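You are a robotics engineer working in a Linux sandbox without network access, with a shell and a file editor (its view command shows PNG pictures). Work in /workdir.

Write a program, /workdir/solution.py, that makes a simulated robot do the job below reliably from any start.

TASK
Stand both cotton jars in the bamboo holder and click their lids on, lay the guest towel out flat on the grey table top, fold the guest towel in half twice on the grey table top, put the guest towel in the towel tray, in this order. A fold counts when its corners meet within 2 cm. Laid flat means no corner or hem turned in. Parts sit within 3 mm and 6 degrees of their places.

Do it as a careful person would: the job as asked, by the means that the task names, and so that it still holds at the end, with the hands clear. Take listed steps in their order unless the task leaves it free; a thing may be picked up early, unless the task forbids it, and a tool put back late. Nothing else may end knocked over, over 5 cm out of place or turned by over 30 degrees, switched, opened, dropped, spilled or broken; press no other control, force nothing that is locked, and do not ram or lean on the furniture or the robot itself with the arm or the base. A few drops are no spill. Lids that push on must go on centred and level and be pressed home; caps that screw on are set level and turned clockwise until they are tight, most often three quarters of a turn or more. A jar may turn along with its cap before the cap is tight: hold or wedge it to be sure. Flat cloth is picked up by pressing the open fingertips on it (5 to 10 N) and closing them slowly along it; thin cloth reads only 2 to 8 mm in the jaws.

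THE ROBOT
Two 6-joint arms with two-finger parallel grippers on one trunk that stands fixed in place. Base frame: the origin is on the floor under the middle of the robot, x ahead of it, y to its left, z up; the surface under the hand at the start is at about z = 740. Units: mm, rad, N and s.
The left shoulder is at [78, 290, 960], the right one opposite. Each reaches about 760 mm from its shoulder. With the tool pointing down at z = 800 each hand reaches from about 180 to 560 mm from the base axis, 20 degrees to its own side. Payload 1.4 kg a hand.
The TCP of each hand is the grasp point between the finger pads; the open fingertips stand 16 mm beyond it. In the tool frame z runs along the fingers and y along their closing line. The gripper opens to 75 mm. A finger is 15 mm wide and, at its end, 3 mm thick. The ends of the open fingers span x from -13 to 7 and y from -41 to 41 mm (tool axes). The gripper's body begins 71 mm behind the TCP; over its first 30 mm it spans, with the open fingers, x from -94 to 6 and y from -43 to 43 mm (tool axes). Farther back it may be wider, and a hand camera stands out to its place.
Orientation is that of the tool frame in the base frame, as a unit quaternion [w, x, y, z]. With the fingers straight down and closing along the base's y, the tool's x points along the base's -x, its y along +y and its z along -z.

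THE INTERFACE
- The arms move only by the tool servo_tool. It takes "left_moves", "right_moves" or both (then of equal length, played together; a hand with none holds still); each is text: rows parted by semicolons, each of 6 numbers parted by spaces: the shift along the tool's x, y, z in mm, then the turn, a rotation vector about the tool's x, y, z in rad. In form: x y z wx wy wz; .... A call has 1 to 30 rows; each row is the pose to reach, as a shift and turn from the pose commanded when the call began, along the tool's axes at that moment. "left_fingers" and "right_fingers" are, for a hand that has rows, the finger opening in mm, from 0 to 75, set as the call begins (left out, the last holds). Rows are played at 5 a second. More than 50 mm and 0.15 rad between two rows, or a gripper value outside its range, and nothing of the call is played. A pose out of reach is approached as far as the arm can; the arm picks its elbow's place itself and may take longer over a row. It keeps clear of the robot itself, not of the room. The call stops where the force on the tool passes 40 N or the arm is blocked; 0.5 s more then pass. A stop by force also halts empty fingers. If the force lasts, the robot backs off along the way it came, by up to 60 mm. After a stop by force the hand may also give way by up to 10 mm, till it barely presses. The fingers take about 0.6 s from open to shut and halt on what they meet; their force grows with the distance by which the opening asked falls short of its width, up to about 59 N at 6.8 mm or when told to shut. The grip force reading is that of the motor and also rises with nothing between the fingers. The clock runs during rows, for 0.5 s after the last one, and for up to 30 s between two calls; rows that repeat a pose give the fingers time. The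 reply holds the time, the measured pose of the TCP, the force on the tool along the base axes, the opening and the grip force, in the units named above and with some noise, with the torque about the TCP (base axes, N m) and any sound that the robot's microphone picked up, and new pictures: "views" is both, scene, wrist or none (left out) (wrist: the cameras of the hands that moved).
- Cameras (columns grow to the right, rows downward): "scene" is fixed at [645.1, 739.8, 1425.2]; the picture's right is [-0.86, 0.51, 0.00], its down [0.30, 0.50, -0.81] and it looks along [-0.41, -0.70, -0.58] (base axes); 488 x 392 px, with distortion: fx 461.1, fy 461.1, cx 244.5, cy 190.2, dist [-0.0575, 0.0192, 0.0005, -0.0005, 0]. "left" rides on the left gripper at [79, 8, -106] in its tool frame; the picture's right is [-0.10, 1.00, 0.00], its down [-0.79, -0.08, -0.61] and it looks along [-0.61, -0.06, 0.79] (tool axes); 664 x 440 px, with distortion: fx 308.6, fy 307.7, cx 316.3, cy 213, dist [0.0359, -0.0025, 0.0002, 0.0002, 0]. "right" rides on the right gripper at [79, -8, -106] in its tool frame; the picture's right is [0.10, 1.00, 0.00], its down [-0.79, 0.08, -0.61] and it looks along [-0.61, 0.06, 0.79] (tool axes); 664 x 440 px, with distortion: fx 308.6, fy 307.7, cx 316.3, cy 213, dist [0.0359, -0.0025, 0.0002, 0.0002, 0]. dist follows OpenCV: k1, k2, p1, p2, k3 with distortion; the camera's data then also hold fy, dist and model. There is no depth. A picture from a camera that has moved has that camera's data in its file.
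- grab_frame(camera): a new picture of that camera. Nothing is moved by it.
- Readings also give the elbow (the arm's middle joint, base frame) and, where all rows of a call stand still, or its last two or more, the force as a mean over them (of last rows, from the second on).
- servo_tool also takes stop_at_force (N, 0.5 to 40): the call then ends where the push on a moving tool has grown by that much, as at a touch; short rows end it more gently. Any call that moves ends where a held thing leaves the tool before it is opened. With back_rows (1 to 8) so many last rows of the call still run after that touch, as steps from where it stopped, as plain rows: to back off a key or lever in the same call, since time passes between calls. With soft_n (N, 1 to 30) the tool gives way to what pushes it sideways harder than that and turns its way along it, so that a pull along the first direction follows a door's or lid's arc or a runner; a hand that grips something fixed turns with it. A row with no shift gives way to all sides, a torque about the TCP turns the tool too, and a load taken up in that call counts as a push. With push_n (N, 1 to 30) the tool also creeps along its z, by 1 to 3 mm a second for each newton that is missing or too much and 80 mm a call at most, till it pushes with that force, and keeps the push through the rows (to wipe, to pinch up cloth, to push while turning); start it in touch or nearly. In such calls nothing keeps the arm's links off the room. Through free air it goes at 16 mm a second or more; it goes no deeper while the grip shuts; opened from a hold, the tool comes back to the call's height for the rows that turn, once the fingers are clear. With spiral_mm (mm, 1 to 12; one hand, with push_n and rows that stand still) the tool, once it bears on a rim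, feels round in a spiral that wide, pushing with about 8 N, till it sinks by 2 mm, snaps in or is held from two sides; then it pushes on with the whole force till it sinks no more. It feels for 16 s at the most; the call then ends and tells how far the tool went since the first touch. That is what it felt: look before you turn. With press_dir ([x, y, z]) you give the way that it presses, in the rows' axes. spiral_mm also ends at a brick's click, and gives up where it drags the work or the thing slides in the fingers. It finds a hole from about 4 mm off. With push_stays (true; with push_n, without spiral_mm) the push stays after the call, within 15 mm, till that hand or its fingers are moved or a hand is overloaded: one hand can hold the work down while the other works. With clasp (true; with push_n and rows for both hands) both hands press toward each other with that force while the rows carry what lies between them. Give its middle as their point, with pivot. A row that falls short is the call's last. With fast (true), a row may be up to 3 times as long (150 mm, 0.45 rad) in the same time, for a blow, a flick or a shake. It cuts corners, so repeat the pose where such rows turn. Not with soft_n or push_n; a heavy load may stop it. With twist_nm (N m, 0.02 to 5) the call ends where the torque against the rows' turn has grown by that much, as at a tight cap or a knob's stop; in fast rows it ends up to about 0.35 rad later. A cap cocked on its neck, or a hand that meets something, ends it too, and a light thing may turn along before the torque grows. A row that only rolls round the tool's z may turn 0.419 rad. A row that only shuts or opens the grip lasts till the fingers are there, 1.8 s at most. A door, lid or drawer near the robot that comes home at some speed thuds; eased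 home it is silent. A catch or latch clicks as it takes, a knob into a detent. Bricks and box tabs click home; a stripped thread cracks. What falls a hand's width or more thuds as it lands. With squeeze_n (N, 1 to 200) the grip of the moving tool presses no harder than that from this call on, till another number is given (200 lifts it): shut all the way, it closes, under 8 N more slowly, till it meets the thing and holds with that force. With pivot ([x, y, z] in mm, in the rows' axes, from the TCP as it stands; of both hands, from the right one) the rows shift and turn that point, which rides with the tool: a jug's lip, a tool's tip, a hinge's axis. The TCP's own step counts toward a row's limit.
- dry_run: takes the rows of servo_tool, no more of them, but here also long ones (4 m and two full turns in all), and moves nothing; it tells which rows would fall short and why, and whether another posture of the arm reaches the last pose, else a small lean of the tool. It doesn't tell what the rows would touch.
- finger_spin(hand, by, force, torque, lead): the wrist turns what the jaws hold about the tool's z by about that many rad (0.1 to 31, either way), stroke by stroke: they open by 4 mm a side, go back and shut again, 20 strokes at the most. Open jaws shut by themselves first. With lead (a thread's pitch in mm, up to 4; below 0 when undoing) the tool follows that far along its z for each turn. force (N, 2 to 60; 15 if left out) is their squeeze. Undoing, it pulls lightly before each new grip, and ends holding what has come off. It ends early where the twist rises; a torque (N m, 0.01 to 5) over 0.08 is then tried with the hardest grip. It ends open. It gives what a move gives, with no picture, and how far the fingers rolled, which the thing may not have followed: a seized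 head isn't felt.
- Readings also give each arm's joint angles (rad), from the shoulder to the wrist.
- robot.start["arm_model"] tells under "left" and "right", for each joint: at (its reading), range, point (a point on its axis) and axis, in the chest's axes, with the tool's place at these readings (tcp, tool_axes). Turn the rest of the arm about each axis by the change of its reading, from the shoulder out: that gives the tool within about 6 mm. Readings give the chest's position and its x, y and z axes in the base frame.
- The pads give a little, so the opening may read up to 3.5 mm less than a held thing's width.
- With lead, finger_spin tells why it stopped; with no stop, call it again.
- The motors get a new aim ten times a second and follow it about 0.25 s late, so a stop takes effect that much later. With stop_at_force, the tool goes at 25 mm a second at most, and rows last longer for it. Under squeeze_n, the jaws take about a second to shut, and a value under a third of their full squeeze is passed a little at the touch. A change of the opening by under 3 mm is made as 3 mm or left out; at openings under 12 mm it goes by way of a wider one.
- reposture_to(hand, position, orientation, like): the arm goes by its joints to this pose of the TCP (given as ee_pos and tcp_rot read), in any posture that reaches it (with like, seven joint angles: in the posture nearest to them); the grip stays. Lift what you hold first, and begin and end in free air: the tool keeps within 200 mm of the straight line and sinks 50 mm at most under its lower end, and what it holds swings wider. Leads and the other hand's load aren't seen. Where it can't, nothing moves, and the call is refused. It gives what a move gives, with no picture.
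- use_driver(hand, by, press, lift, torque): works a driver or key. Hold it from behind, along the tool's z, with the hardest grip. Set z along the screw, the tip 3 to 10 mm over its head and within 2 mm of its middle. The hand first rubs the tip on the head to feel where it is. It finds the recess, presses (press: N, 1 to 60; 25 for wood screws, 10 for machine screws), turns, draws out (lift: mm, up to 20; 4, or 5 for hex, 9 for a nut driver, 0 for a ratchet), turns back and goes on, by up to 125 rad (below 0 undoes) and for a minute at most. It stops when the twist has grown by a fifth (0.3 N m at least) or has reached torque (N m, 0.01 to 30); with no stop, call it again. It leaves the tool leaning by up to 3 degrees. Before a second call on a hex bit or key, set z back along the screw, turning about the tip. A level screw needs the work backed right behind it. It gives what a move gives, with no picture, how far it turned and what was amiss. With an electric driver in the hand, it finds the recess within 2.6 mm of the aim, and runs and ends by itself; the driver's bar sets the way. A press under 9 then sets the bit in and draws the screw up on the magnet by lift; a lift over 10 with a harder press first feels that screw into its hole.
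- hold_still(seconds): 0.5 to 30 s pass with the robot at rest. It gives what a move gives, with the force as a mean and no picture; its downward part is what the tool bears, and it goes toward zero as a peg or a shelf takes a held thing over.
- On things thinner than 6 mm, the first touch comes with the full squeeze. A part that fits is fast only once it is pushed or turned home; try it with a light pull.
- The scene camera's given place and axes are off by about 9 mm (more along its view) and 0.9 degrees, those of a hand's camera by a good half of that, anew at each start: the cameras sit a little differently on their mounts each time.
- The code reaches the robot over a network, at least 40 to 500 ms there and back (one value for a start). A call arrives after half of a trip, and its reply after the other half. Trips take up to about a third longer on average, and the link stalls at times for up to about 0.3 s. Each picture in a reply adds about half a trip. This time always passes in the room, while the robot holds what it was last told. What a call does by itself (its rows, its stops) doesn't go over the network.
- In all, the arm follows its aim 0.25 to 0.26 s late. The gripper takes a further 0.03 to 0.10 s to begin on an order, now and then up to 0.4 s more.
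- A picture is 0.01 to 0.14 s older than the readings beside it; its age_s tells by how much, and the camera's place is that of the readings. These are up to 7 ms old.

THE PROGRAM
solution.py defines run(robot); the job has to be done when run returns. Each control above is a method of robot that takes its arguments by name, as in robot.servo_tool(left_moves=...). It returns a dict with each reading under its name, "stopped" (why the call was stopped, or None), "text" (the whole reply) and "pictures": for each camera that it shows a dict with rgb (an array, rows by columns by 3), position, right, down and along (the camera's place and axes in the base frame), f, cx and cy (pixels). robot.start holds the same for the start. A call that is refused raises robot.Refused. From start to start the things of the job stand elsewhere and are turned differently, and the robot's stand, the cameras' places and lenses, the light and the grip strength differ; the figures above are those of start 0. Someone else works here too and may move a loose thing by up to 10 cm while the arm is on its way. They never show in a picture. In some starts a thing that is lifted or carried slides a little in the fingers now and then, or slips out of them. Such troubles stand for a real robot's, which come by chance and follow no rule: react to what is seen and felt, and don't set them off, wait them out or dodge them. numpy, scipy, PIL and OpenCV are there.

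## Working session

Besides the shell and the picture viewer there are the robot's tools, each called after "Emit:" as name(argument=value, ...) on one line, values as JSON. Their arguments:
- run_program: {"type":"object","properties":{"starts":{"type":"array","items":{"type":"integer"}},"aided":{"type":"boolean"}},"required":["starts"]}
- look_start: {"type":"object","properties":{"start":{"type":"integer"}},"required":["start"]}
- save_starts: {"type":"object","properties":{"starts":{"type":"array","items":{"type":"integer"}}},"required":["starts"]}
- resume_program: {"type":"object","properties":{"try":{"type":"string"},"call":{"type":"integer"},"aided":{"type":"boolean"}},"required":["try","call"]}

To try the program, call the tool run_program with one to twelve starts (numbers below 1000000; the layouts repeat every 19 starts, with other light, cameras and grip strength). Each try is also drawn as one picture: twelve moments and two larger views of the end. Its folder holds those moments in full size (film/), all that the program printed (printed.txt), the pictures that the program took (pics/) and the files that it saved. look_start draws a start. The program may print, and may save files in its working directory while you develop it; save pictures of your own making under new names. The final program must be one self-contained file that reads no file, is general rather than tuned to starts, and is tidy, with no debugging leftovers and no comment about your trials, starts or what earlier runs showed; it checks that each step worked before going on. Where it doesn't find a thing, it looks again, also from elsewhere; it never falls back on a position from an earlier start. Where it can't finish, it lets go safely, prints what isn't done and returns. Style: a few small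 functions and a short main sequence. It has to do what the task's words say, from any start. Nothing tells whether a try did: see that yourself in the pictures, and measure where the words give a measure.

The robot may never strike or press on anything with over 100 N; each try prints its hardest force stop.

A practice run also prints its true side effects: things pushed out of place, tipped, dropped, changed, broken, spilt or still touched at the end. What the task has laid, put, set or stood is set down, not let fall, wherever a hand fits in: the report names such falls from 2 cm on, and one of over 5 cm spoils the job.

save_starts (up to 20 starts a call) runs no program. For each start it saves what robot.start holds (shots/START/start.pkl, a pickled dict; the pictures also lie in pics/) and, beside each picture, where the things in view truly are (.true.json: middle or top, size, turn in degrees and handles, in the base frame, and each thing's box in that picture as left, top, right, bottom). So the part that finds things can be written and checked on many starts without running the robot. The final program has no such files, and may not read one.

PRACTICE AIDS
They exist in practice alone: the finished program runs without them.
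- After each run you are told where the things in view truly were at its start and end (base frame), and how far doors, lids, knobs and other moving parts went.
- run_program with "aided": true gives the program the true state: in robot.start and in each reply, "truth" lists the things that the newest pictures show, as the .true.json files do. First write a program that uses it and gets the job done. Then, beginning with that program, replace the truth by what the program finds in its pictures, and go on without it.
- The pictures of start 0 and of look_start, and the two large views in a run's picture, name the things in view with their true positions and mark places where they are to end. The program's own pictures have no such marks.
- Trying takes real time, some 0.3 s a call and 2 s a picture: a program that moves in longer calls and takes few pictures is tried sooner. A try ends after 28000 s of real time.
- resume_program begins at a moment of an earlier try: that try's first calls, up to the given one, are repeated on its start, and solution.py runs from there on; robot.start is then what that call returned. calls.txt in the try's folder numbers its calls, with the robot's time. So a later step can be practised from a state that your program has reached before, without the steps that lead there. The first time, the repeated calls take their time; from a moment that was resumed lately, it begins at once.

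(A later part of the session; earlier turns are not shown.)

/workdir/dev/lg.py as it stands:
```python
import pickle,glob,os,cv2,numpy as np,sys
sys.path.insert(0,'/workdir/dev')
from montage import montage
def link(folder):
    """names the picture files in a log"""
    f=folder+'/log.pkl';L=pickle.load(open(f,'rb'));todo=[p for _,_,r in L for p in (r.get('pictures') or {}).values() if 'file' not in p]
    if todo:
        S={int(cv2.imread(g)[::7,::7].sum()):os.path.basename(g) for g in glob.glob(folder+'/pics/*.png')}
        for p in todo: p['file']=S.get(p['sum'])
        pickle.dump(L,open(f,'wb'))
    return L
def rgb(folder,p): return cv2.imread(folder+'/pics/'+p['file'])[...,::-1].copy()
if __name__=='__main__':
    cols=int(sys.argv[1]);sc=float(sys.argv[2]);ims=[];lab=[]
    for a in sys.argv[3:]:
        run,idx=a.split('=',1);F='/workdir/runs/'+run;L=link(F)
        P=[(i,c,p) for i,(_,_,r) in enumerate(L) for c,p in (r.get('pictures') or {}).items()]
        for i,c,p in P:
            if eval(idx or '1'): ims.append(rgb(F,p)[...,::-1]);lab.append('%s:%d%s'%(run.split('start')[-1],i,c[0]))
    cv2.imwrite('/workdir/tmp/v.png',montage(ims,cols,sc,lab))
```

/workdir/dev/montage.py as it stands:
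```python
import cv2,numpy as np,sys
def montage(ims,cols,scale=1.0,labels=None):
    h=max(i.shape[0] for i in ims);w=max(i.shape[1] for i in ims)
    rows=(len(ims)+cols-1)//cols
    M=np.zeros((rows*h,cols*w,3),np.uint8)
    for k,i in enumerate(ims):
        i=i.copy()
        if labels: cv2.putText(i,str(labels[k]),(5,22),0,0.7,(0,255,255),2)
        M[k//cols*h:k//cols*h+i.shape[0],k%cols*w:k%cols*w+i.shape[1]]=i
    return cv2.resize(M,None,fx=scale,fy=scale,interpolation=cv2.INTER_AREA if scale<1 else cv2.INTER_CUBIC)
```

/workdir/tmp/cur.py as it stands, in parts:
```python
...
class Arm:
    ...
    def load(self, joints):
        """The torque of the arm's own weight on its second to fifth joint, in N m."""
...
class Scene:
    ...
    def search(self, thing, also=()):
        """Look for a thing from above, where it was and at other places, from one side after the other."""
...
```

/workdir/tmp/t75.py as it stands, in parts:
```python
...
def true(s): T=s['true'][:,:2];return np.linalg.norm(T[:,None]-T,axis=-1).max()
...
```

View /workdir/tmp/v.png

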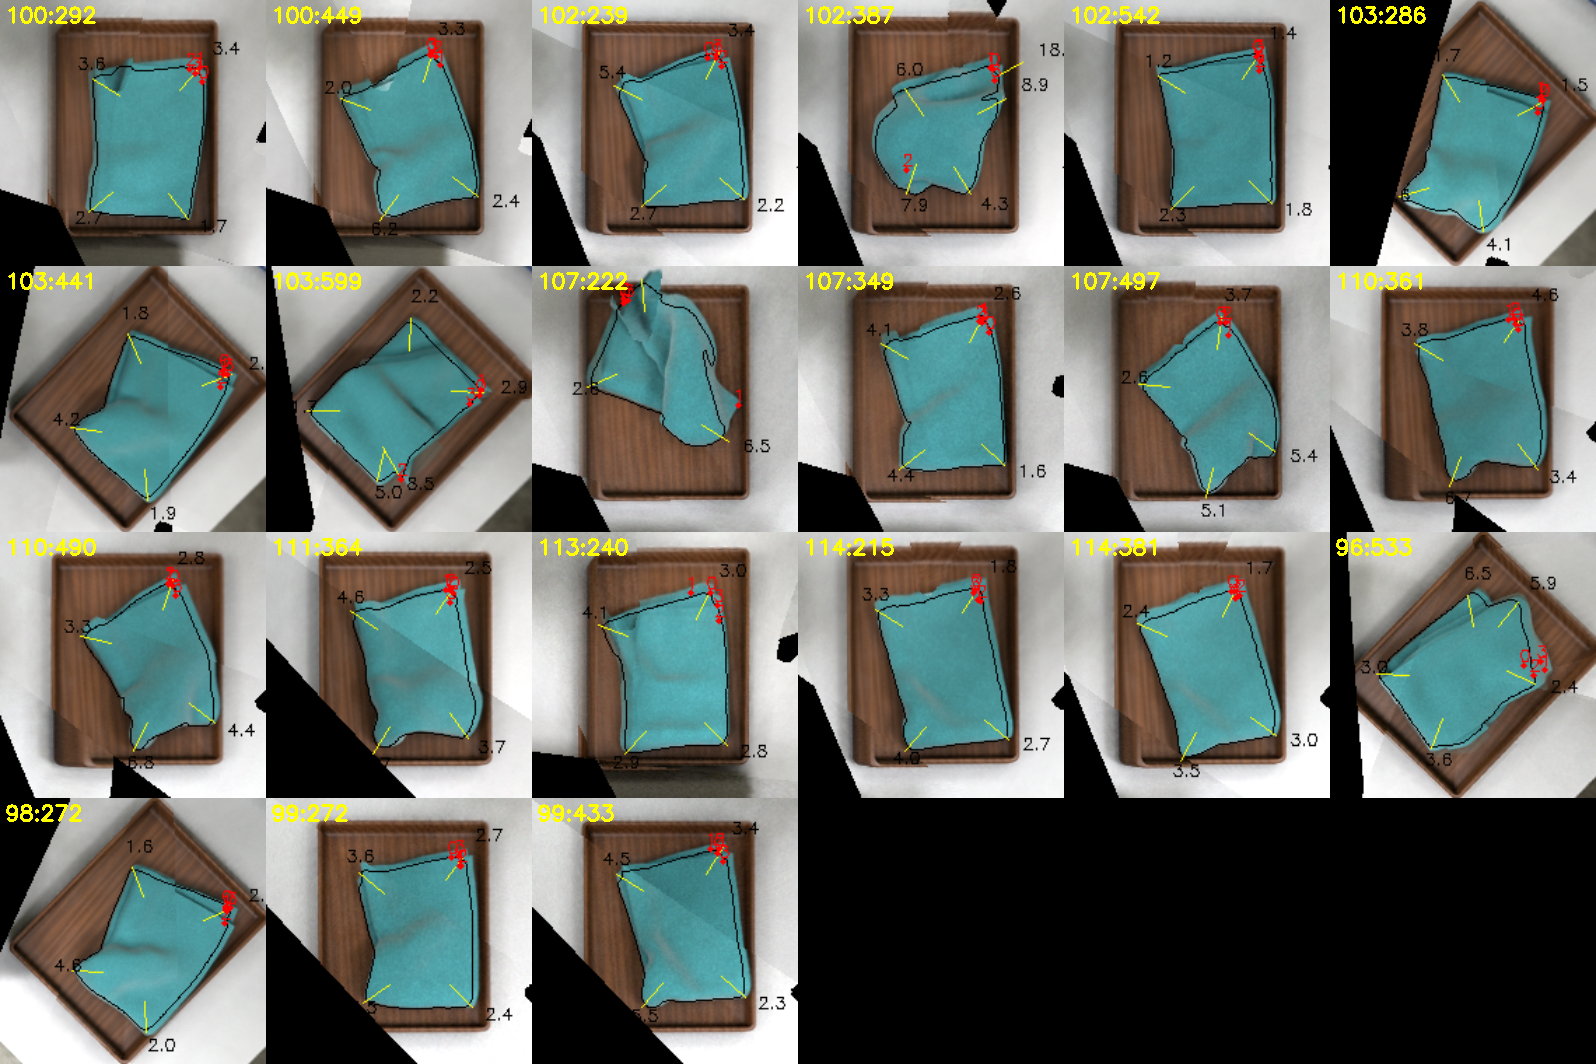

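```bash
cd /workdir; cat dev/show.py; python3 dev/show.py 096 097 098 2>&1 | grep -v "stage\|again" | cut -c1-130
```

```text
"""for resumed runs: their Q lines, and a montage of the last top view, the snaps and the last picture"""
import sys,glob,re,cv2,numpy as np
sys.path.insert(0,'/workdir/dev');import lg
ims=[];lab=[]
for r in sys.argv[1:]:
  for d in sorted(glob.glob('/workdir/runs/%s*'%r)):
    print(d.split('/')[-1])
    for l in open(d+'/dbg.txt'):
        if ' tips ' in l or 'variant' in l or 'STOP' in l or 'JAM' in l: print('  ',l.rstrip()[:170])
        if ' box ' in l: print('     box',re.search(r'\]\] (\[.*?\] fill ....)',l).group(1))
    fs=sorted(glob.glob(d+'/snap_*'))[-3:]+sorted(glob.glob(d+'/pics/*.png'))[-1:]
    for f in fs: ims.append(cv2.resize(cv2.imread(f),(664,440)));lab.append(d.split('/')[-1][:3]+' '+f.split('/')[-1][:-4])
cv2.imwrite('/workdir/tmp/v.png',lg.montage(ims,len(fs),0.85,lab))
096_start80
   [0] variant {'inset': 55, 'bite': 25}
   [8] lifted op 4.5 tips [-385.  -55.   26.] [[0,0,4],[9,-4,10],[-388,-2,31],[-403,-14,15]] max 412
   [15] over   op 4.5 tips [-20. -58.  24.] [[0,0,3],[8,-4,13],[-13,-5,36],[-24,-14,35]] max 34
   [16] open   op 28.5 tips [-20. -57.  24.] [[0,0,4],[9,-4,9],[-5,-6,42],[-15,-12,39]] max 25
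   [17] off    op 28.5 tips [  9. -55.  93.] [[0,0,3],[9,-4,8],[10,-4,16],[-6,-10,26]] max 17
     box [217.9 154. ] fill 0.94
   [29] bitten op 18.3 tips [-160.  -78.   29.] [[0,0,3],[9,-4,8],[9,-5,16],[-8,-11,27]] max 18
   [30] way0   op 18.3 tips [-143.  -70.   59.] [[0,0,3],[9,-4,8],[9,-5,16],[-9,-11,27]] max 18
   [31] way1   op 18.3 tips [-105.  -70.  110.] [[0,0,3],[9,-5,8],[9,-6,16],[-8,-10,27]] max 17
   [33] way3   op 18.3 tips [-116.  -70.  113.] [[0,0,3],[9,-5,8],[9,-6,16],[-7,-9,25]] max 16
   [34] way4   op 18.6 tips [-119.  -70.  113.] [[0,0,3],[9,-4,8],[8,-5,16],[-7,-9,26]] max 17
   [36] way5   op 17.7 tips [-131.  -70.  110.] [[0,0,21],[4,-3,24],[5,-7,32],[-8,-11,45]] max 14
   [37] way7   op 10.5 tips [-117.  -70.  110.] [[0,0,21],[4,-1,29],[4,0,35],[-7,2,38]] max 11
   [38] way10  op 9.6 tips [-114.  -70.  111.] [[0,0,10],[6,-4,16],[4,-7,22],[-8,-4,34]] max 14
   [40] way13  op 9.6 tips [-152.  -70.   30.] [[0,0,9],[5,-3,14],[5,-5,21],[-9,-4,32]] max 14
   [48] end    op 75.0 tips [-161. -178.  218.] [[0,0,9],[7,-3,14],[6,-4,21],[-8,-5,32]] max 15
     box [211.9 153. ] fill 0.94
   [48]  tips middle [ 1.4 11.1] turn -10.6
097_start80
   [0] variant {'inset': 45, 'bite': 22, 'spine': (35, 13, [56, 43, 31, 22, 0], 0.66, 8, 14)}
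   [8] lifted op 4.2 tips [-389.  -46.   27.] [[0,0,4],[10,-4,10],[-386,-5,41],[-397,-12,24]] max 407
   [15] over   op 4.2 tips [-16. -44.  26.] [[0,0,3],[9,-6,10],[-12,1,35],[-20,-8,34]] max 29
   [16] open   op 28.2 tips [-15. -44.  23.] [[0,0,3],[9,-5,9],[-1,1,31],[-8,-7,33]] max 17
   [17] off    op 28.2 tips [ 13. -43.  94.] [[0,0,3],[8,-6,8],[6,2,14],[-3,-7,27]] max 13
     box [213.6 158. ] fill 0.96
   [29] bitten op 8.1 tips [-171.  -72.   29.] [[0,0,3],[8,-4,8],[6,3,14],[-2,-6,27]] max 12
   [30] way0   op 8.1 tips [-141.  -70.   59.] [[0,0,3],[9,-4,8],[6,3,14],[-2,-6,27]] max 12
   [31] way1   op 8.1 tips [-100.  -70.  111.] [[0,0,3],[9,-4,8],[6,3,14],[-2,-6,27]] max 12
   [33] way3   op 8.1 tips [-122.  -70.  114.] [[0,0,3],[9,-4,8],[6,3,14],[-3,-5,27]] max 12
   [34] way4   op 7.8 tips [-122.  -70.  115.] [[0,0,3],[9,-5,8],[6,3,14],[-3,-6,27]] max 13
   [36] way5   op 7.5 tips [-127.  -70.  114.] [[0,0,12],[8,-6,17],[8,1,23],[1,-8,40]] max 11
   [37] way7   op 6.9 tips [-121.  -70.  113.] [[0,0,9],[8,-7,14],[10,-5,19],[0,-6,37]] max 11
   [38] way10  op 6.6 tips [-112.  -70.  113.] [[0,0,9],[7,-8,14],[10,-4,20],[0,-5,35]] max 11
   [40] way13  op 6.6 tips [-156.  -70.   30.] [[0,0,9],[8,-6,14],[9,-1,20],[-1,-2,34]] max 10
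   [48] end    op 75.0 tips [-168. -173.  218.] [[0,0,9],[9,-4,14],[10,0,20],[-1,-3,33]] max 12
     box [214.4 155.5] fill 0.94
   [48]  tips middle [-6.3 12.9] turn -18.4
098_start80
   [0] variant {'inset': 70, 'bite': 25, 'rise': [(128, 60, 0.66), (70, 135, 0.3)]}
   [8] lifted op 4.2 tips [-385.  -71.   26.] [[0,0,4],[9,-4,10],[-393,-4,25],[-409,-16,9]] max 419
   [15] over   op 4.5 tips [-13. -74.  25.] [[0,0,3],[9,-3,8],[0,-6,25],[-14,-16,33]] max 26
   [16] open   op 28.5 tips [-13. -73.  23.] [[0,0,3],[10,-4,8],[3,-3,22],[-10,-14,27]] max 22
   [17] off    op 28.5 tips [ 16. -72.  92.] [[0,0,3],[10,-4,8],[5,-2,15],[-9,-12,26]] max 21
     box [218.2 153.9] fill 0.94
   [29] bitten op 11.7 tips [-162.  -75.   29.] [[0,0,3],[10,-5,8],[5,-3,14],[-11,-11,27]] max 22
   [30] way0   op 11.7 tips [-145.  -70.   59.] [[0,0,3],[9,-5,8],[5,-4,14],[-11,-11,27]] max 22
   [31] way1   op 11.1 tips [-87. -70. 137.] [[0,0,3],[8,-4,8],[5,-4,14],[-10,-8,21]] max 19
   [33] way3   op 10.8 tips [-91. -70. 135.] [[0,0,3],[9,-4,8],[6,-4,14],[-13,-2,22]] max 22
   [34] way4   op 9.9 tips [-92. -70. 136.] [[0,0,3],[8,-5,8],[5,-4,14],[-14,-1,22]] max 23
   [36] way5   op 9.0 tips [-114.  -70.  136.] [[0,0,18],[3,-4,23],[3,-7,29],[-14,-4,48]] max 17
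   [37] way7   op 9.0 tips [-99. -70. 133.] [[0,0,28],[0,-2,34],[-1,-3,40],[-18,9,48]] max 21
   [38] way10  op 9.0 tips [-90. -70. 134.] [[0,0,9],[4,-3,14],[4,-6,20],[-19,4,30]] max 25
   [40] way13  op 8.7 tips [-143.  -70.   30.] [[0,0,9],[4,-2,14],[5,-5,20],[-19,-1,32]] max 25
   [46] end    op 75.0 tips [-162. -170.  218.] [[0,0,9],[4,-2,14],[6,-5,20],[-18,0,32]] max 25
     box [215.8 156.3] fill 0.93
   [46]  tips middle [ 5.3 13.1] turn 1.0
```

```bash
cd /workdir; cat > dev/phase.py <<'E'
"""pair distances (L1-L2, L3-L4, L1-L4, L2-L3, max) through the drag"""
import sys,glob,re,json,numpy as np
def rel(l): return np.array(json.loads(re.search(r'REL (\[\[.*?\]\])',l).group(1)),float)
for d in sorted(sum([glob.glob('/workdir/runs/%s*'%r) for r in sys.argv[1:]],[])):
    st=None;out=''
    for l in open(d+'/dbg.txt'):
        t=l.split('] ',1)[-1]
        if t.startswith('FOLD2'): st='F2'
        if t.startswith('TRAY'): st='T'
        if t.startswith('ROUND'): st=None
        if st and t.startswith(('box','leans','swung','down')) and 'REL' in l:
            P=rel(l)
            if st=='F2' and t.startswith('box'): a=P[:,2].argmin();order=[a,a^1,[3,2,1,0][a^1],[3,2,1,0][a]];out='%s:%s'%(d.split('start')[-1],l.split()[0])
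            Q=P[order,:2];D=np.linalg.norm(Q[:,None]-Q,axis=-1)
            out+=' | %s %2.0f %2.0f %2.0f %2.0f'%(t[:4],D[0,1],D[2,3],D[0,3],D[1,2])
            if t.startswith('swung'): out+=' op'+t.split()[1]
            if st=='T':
                if D.max()<30: print(out)
                st=None
E
python3 dev/phase.py 099; python3 dev/phase.py 090
```

```text
100:[266] | box  14 14  2 13 | lean 14 15  4 13 | swun 10 18 12 12 op7.5 | down 11 18 13 14 | box  10 19 15 14
100:[424] | box  12 16  4  5 | lean 12 18  7  3 | swun  8 17  9  3 op7.1 | down  8 21 14  2 | box   8 21 13  3
102:[210] | box  14 14  5 13 | lean 14 15  6 13 | swun 11 17 11 13 op6.1 | down 12 18 14 14 | box  12 19 15 14
102:[513] | box  12 21 13  1 | lean 12 18 12  4 | swun  9 22 14  2 op5.6 | down  8 22 14  2 | box   8 21 14  2
103:[258] | box   2 10 15 11 | lean  3  9 14 11 | swun  6 14 17  5 op6.6 | down  6 21 23  5 | box   6 18 20  5
103:[411] | box   7 11 12 13 | lean  6 14 16 12 | swun  5 14 11  6 op6.2 | down  6 20 19  8 | box   6 20 18  8
107:[323] | box  11 21 12  9 | lean 11 19 11  9 | swun  5 22 15  7 op7.1 | down  5 22 17  6 | box   5 22 17  7
107:[471] | box   9 20 11  4 | lean  8 20 13  2 | swun  7 21 19  1 op6.8 | down  6 23 21  1 | box   7 23 20  1
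110:[331] | box  11 12  9  6 | lean 11 14 10  6 | swun 12 10  4  7 op6.7 | down 13 17 11  7 | box  13 17  9  8
110:[461] | box   5 16 12  4 | lean  5 16 12  4 | swun  6 13  6  5 op6.3 | down  6 19 13  4 | box   6 21 15  3
111:[335] | box   8 17 14  3 | lean  8 16 14  3 | swun 10 15  9  4 op6.2 | down 10 21 17  4 | box  10 19 14  5
114:[190] | box  11 13  7  2 | lean 10 15  8  2 | swun 15 12  7  5 op7.2 | down 15 15  3  4 | box  15 15  3  4
114:[355] | box  10 10  9  6 | lean 10 11 10  5 | swun 11  8 10  4 op6.8 | down 11 12  9  4 | box  11 12  7  4
98:[242] | box   4 19 14  5 | lean  4 19 14  5 | swun  5 22 13  6 op5.7 | down  5 21 16  4 | box   5 23 19  6
99:[245] | box  13  9  4  9 | lean 13  9  4 10 | swun 16  8  9 10 op7.1 | down 16 11  2 10 | box  16 13  2 10
99:[406] | box   9 10  7 10 | lean  9 11  9 10 | swun 11 14 10 12 op5.8 | down 11 19 16 11 | box  11 19 15 11
79:[214] | box   4  4  2  4 | lean  4  7  4  4 | swun  7 11  2  5 op8.1 | down  6 17  8  5 | box   7 19  9  6
80:[322] | box   4 16 17  4 | lean  4 16 15  4 | swun  5 12 25 16 op9.9 | down  5 13 26 15 | box   5 11 25 16
81:[244] | box  11 15 11  3 | lean 11 15 11  4 | swun  6 27 26  4 op8.6 | down  6 27 26  4 | box   6 26 25  4
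81:[378] | box  13  6 14  7 | lean 13  7 12  5 | swun 13 16  7  4 op8.3 | down 13 19  8  4 | box  13 20  8  4
84:[214] | box   7 19  9  9 | lean  6 20 11  9 | swun  3 16 24 15 op7.6 | down  2 17 26 15 | box   3 17 25 16
86:[386] | box   8 18 16  2 | lean  7 19 17  2 | swun  5 20 26  4 op9.2 | down  6 20 27  4 | box   4 20 26  4
88:[202] | box   8  5  5  1 | lean  8  8  4  1 | swun  6 17 11  5 op7.8 | down  7 18 13  4 | box   7 19 12  4
91:[370] | box   9 20 14  2 | lean  8 20 14  1 | swun  4 16 17  2 op9.4 | down  4 15 16  2 | box   4 16 16  1
92:[348] | box  14 11 16  5 | lean 14  9 13  5 | swun 16  8 10  8 op7.0 | down 16  9  7  9 | box  16  8  6 10
95:[182] | box   6 21 17  6 | lean  5 21 18  6 | swun  5 23 18  4 op8.8 | down  5 25 21  3 | box   5 24 19  4
97:[227] | box   3  8  6  2 | lean  4 10  8  3 | swun  2 14 14  2 op7.6 | down  2 15 14  2 | box   2 19 19  3
97:[405] | box   9 23 20  4 | lean  9 24 20  4 | swun  4 23 27  8 op8.2 | down  4 24 27  7 | box   4 23 26  8
```

```bash
cd /workdir; python3 - <<'E'
import json,glob,numpy as np
R={}
for s in range(19):
    T={}
    for f in glob.glob(f'shots/{s}/pics/*.true.json')+glob.glob(f'shots/{s+19}/pics/*.true.json'):
        for t in json.load(open(f))['things']: T[t['name']]=t
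    tb=T['grey table top'];c=np.array(tb['top'][:2]);a=np.radians(tb['yaw']);M=np.array([[np.cos(a),np.sin(a)],[-np.sin(a),np.cos(a)]])
    for n,t in T.items():
        if any(k in n for k in('jar','lid','holder','guest')): continue
        p=t.get('centre',t.get('top'));R.setdefault(n,[]).append((M@(np.array(p[:2])-c)).round().tolist()+[t.get('size')])
for n,v in R.items(): print(n,v[:3],len(v))
E
for s in 96 103 102; do tail -n 6 runs/099_start$s/dbg.txt | cut -c1-150; done; python3 dev/lg.py 4 0.6 "099_start96=i>546" "099_start103=i>640" "099_start102=i>588"
```

```text
grey table top [[0.0, 0.0, [1380.0, 680.0]], [0.0, 0.0, [1380.0, 680.0]], [0.0, 0.0, [1380.0, 680.0]]] 19
tray [[375.0, -150.0, [218.0, 278.0]], [375.0, -150.0, [218.0, 278.0]], [375.0, -149.0, [218.0, 278.0]]] 17
towel tray [[375.0, -150.0, [230.0, 290.0, 25.0]], [375.0, -149.0, [230.0, 290.0, 25.0]], [375.0, -150.0, [230.0, 290.0, 25.0]]] 14
[533] CORNER [-15.8, -774.9] [[-0.611, 0.791], [0.791, 0.611]]
[533] box [[113.0, -675.0], [-16.0, -775.0], [-25.0, -497.0], [-154.0, -596.0]] [225.5 163. ] fill 0.83 REL [[15,14,21],[8,-16,12],[0,0,9],[20,-11,9]]
[537] APART [ 1. 49.] REL [[15,14,21],[8,-16,12],[0,0,9],[20,-11,9]] short 31 23 long 18 25 diag 21 13 open 0.26
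[537] beyond -23.0 middle [-6.  -2.8] turn 8.7
[537] SUCCESS
[540] slide holder [-63.5 -70.7   0. ] right 45.0
[613] seen 1 views [[414,-103,771],[379,-56,743],[504,-234,745],[478,-479,781]] 0.43
[618] lifted left tilt 12 rest 0 op 4.2 [[421,-106,779],[358,-78,745],[505,-234,745],[477,-479,780]] 0.41 l[378,-99,763]
[623] taut 474.8 [4.2, 4.2] [[264,-194,868],[187,-35,1030],[291,-335,899],[303,-549,1059]] 0.24 l[202,-53,1053] r[275,-523,1051]
[626] released [[434,-183,746],[515,-1,743],[494,-306,743],[622,-485,749]] 0.37
[631] seen 3 views [[434,-183,746],[515,-1,743],[494,-306,743],[622,-485,749]] 0.37
[633] slide holder [-183.7    0.5   -0. ] right 50.0
[566] released [[481,91,743],[414,89,743],[406,-215,792],[416,-197,770]] 0.4
[571] lifted left tilt 0 rest 5 op 9.3 [[463,103,743],[396,90,753],[406,-215,792],[416,-197,770]] 0.38 l[400,78,770]
[574] taut 327.4 [8.2, 6.7] [[199,178,996],[188,153,1026],[226,-154,1078],[225,-126,1062]] 0.21 l[203,155,1054] r[207,-172,1054]
[577] released [[484,161,743],[520,169,749],[549,-209,762],[564,-193,770]] 0.29
[579] seen 2 views [[484,161,743],[520,169,749],[549,-209,762],[564,-193,770]] 0.29
[582] slide holder [-89.2   4.    0. ] left 45.0
```

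View /workdir/tmp/v.png

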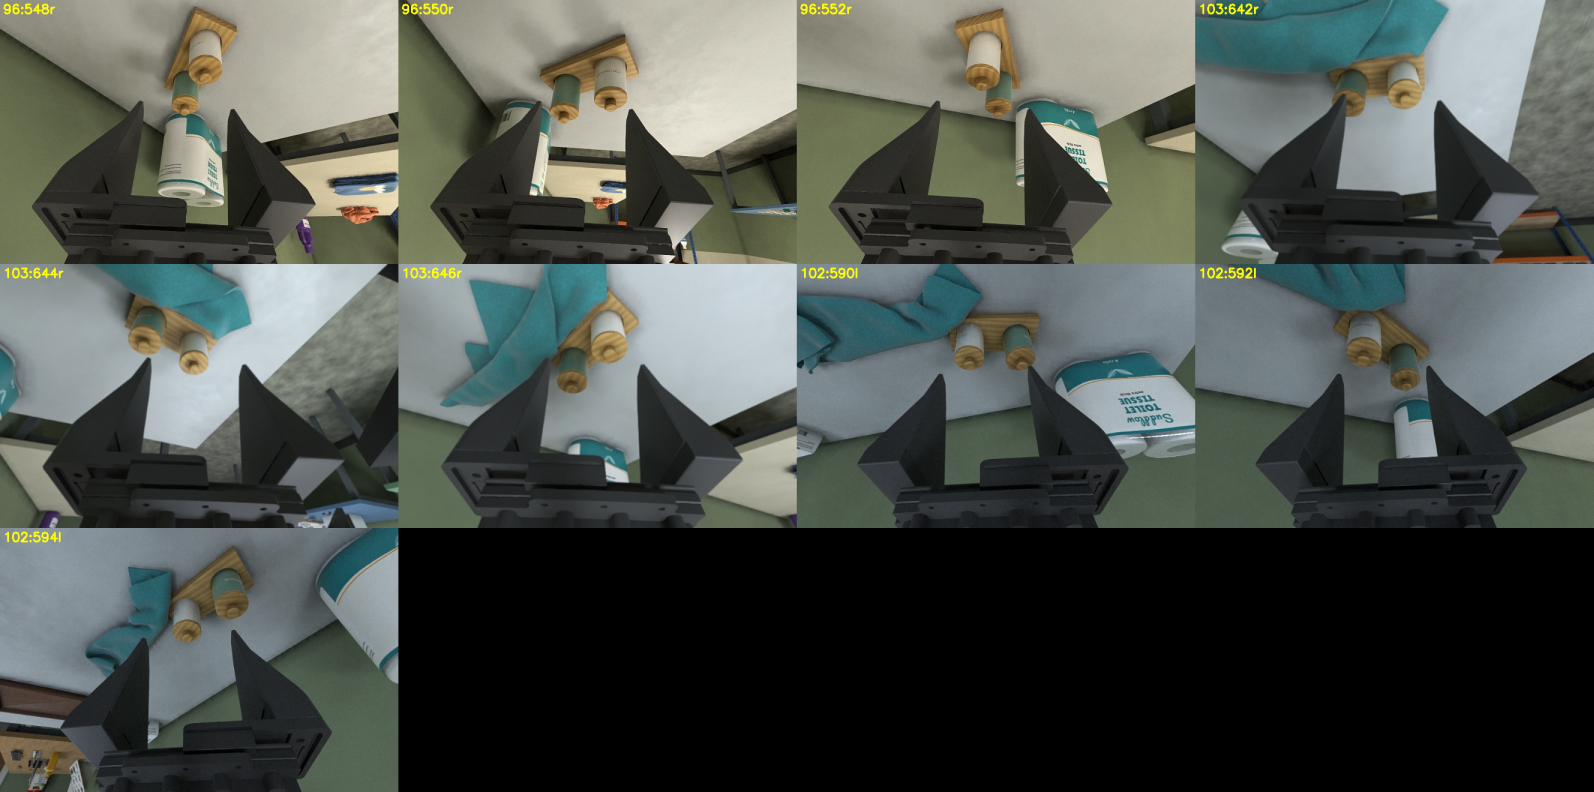

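```bash
cd /workdir; python3 - <<'E'
import pickle,glob,numpy as np
R={}
for d in sorted(glob.glob('runs/099*')):
    T=pickle.load(open(d+'/state.pkl','rb'))['truth']
    tb=T['grey table top'];c=np.array(tb['top'][:2]);a=np.radians(tb['yaw']);M=np.array([[np.cos(a),np.sin(a)],[-np.sin(a),np.cos(a)]])
    for n,t in T.items():
        if any(k in n for k in('jar','lid','holder','guest','tray','grey')): continue
        p=t.get('centre',t.get('top'));R.setdefault(n,[]).append((M@(np.array(p[:2])-c)).round().tolist()+[p[2],t.get('size')])
for n,v in R.items(): print(n,v[:2],len(v))
E
grep -h -A3 "down True" runs/0[5-9]*/dbg.txt | grep -B1 -A2 "held.*jar" | grep -v "^--" | cut -c1-130 | head -40; echo; cat runs/0[5-9]*/dbg.txt | grep "support holder" | awk '{print int($4)}' | sort -n | uniq -c | tr '\n' ';'
```

```text
pack of toilet rolls [[-520.0, 250.0, 840.0, [221.0, 111.0, 200.0]], [-520.0, 250.0, 840.0, [221.0, 111.0, 200.0]]] 12
box of nitrile gloves [[500.0, 250.0, 773.0, [215.0, 122.0, 66.0]], [500.0, 250.0, 773.0, [215.0, 122.0, 66.0]]] 12
[29] down True [-0.7  0.7 10.6] [ 5.7 -0.4  2.9]
[30] held green jar [ 2.4 -0.2 -1.5] [ 0.6  0.8 23.6] 0.90
[31] spiral [2.3 5.3 9.1] [ 3.1 -1.1 10.6] {'the left tool went since the first touch': [1.6, 1.5, 0.3]}
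[32] down False [5.6 4.  4.4] [-3.5 -0.2 14.3]
[35] down True [ 0.  -0.8 10.3] [ 4.5 -3.  -1. ]
[37] held white jar [0. 0. 0.] [0. 0. 0.] 0.40
[38] spiral [ 3.9 -6.6 -6.4] [-0.1  0.1 11.1] {'the left tool went since the first touch': [-5.9, -0.5, -1.4]}
[39] down False [ -2.5  -1.1 -16.7] [ 6.1 -3.4  8.8]
[36] down True [-1.   0.1  9.8] [-7.1 -1.3  1.4]
[37] held green jar [ 2.4  0.1 -2.9] [ 0.2  2.2 -0.2] 0.97
[38] spiral [-12.9  -4.3  -0.9] [-0.8 -0.5  1. ] {'the left tool went since the first touch': [-15.6, -3.5, -11.3], 'stopped in ro
[39] down False [ 0.8 -0.6 -0.8] [-10.1  -1.    4.4]
[31] down True [ 0.5 -0.3 10. ] [-10.1  -3.5  -0.2]
[32] held green jar [ 3.9 -0.  -1.9] [ -1.3   1.  -31.6] 0.95
[33] spiral [ 0.6 -5.1  0.2] [-0.5 -0.1  1.9] {'the right tool went since the first touch': [-1.2, -3.0, -9.7], 'stopped in row 4 
[34] down False [-0.2 -2.1 -0.3] [-5.2 -3.1  3. ]
[32] down True [0.3 0.2 9.2] [-8.6  0.6  3.9]
[33] held green jar [ 6.2  0.2 -4.5] [  1.8   9.1 -26.9] 0.95
[34] spiral [2.7 2.7 8. ] [-2.  -2.2 10.4] {'the left tool went since the first touch': [1.7, 1.9, 0.1]}
[35] down False [ 5.4  1.6 -0.1] [-7.  0. 13.]
[48] down True [-1.7 -1.3 10.2] [-7.   1.   0.8]
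[49] held white jar [-2.4 -0.2 -6.4] [  2.2  -3.7 -10.9] 0.89
[50] spiral [-2.6  3.1  7.4] [-6.9 -0.3 10. ] {'the left tool went since the first touch': [-0.7, 3.7, -0.5]}
[51] down False [-3.1  1.4 -0.4] [-6.   0.7 12.8]
[49] down True [ 0.8  0.2 10.9] [-3.7 -1.2  1.5]
[50] held white jar [ 5.8  0.6 -3.6] [ -3.9   3.8 -30.2] 0.77
[51] spiral [4.1 1.5 2. ] [-1.6 -1.2  2.3] {'the right tool went since the first touch': [2.2, 0.3, -8.6], 'stopped in row 4 (righ
[52] down False [ 4.  -0.7  1. ] [-9.  0.  6.]
[69] down True [-0.3 -0.1 11. ] [-8.6 -0.9  1.1]
[70] held green jar [ 4.1  0.3 -0.7] [-0.5  1.5 -1.5] 0.84
[71] spiral [-1.7 -5.4 -0.2] [-5.5  0.   1.4] {'the right tool went since the first touch': [-3.7, -4.9, -11.2], 'stopped in row 4
[72] down False [ 0.9 -1.2 -0.8] [-9.5 -1.9  3.7]
[57] down True [ 1.1 -2.  10.4] [ 7.1 -2.4  2.3]
[58] held green jar [9.6 0.2 1.7] [ 0.1  0.1 -3.9] 0.85
[59] spiral [ 2.8 -3.2  1.1] [-3.2  1.5  2.1] {'the left tool went since the first touch': [0.9, -0.4, -8.9], 'stopped in row 4 (l
[60] down False [ 3.2 -2.   0.6] [-8.4  4.4  1.6]
[36] down True [ 0.8 -0.  10.3] [ 0.4 -0.2  2.6]
[37] held green jar [ 3.8  0.3 -2.6] [  0.5   3.  -19.3] 0.88
[38] spiral [1.9 4.9 0.1] [0.4 0.3 0.8] {'the left tool went since the first touch': [-1.0, 3.9, -10.5], 'stopped in row 4 (left h
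[39] down False [0.6 2.3 0.2] [-8.2 -0.5  1.9]

     39 0;     64 1;     16 2;      2 3;      1 4;      3 5;      1 7;      1 8;      1 9;      1 10;
```

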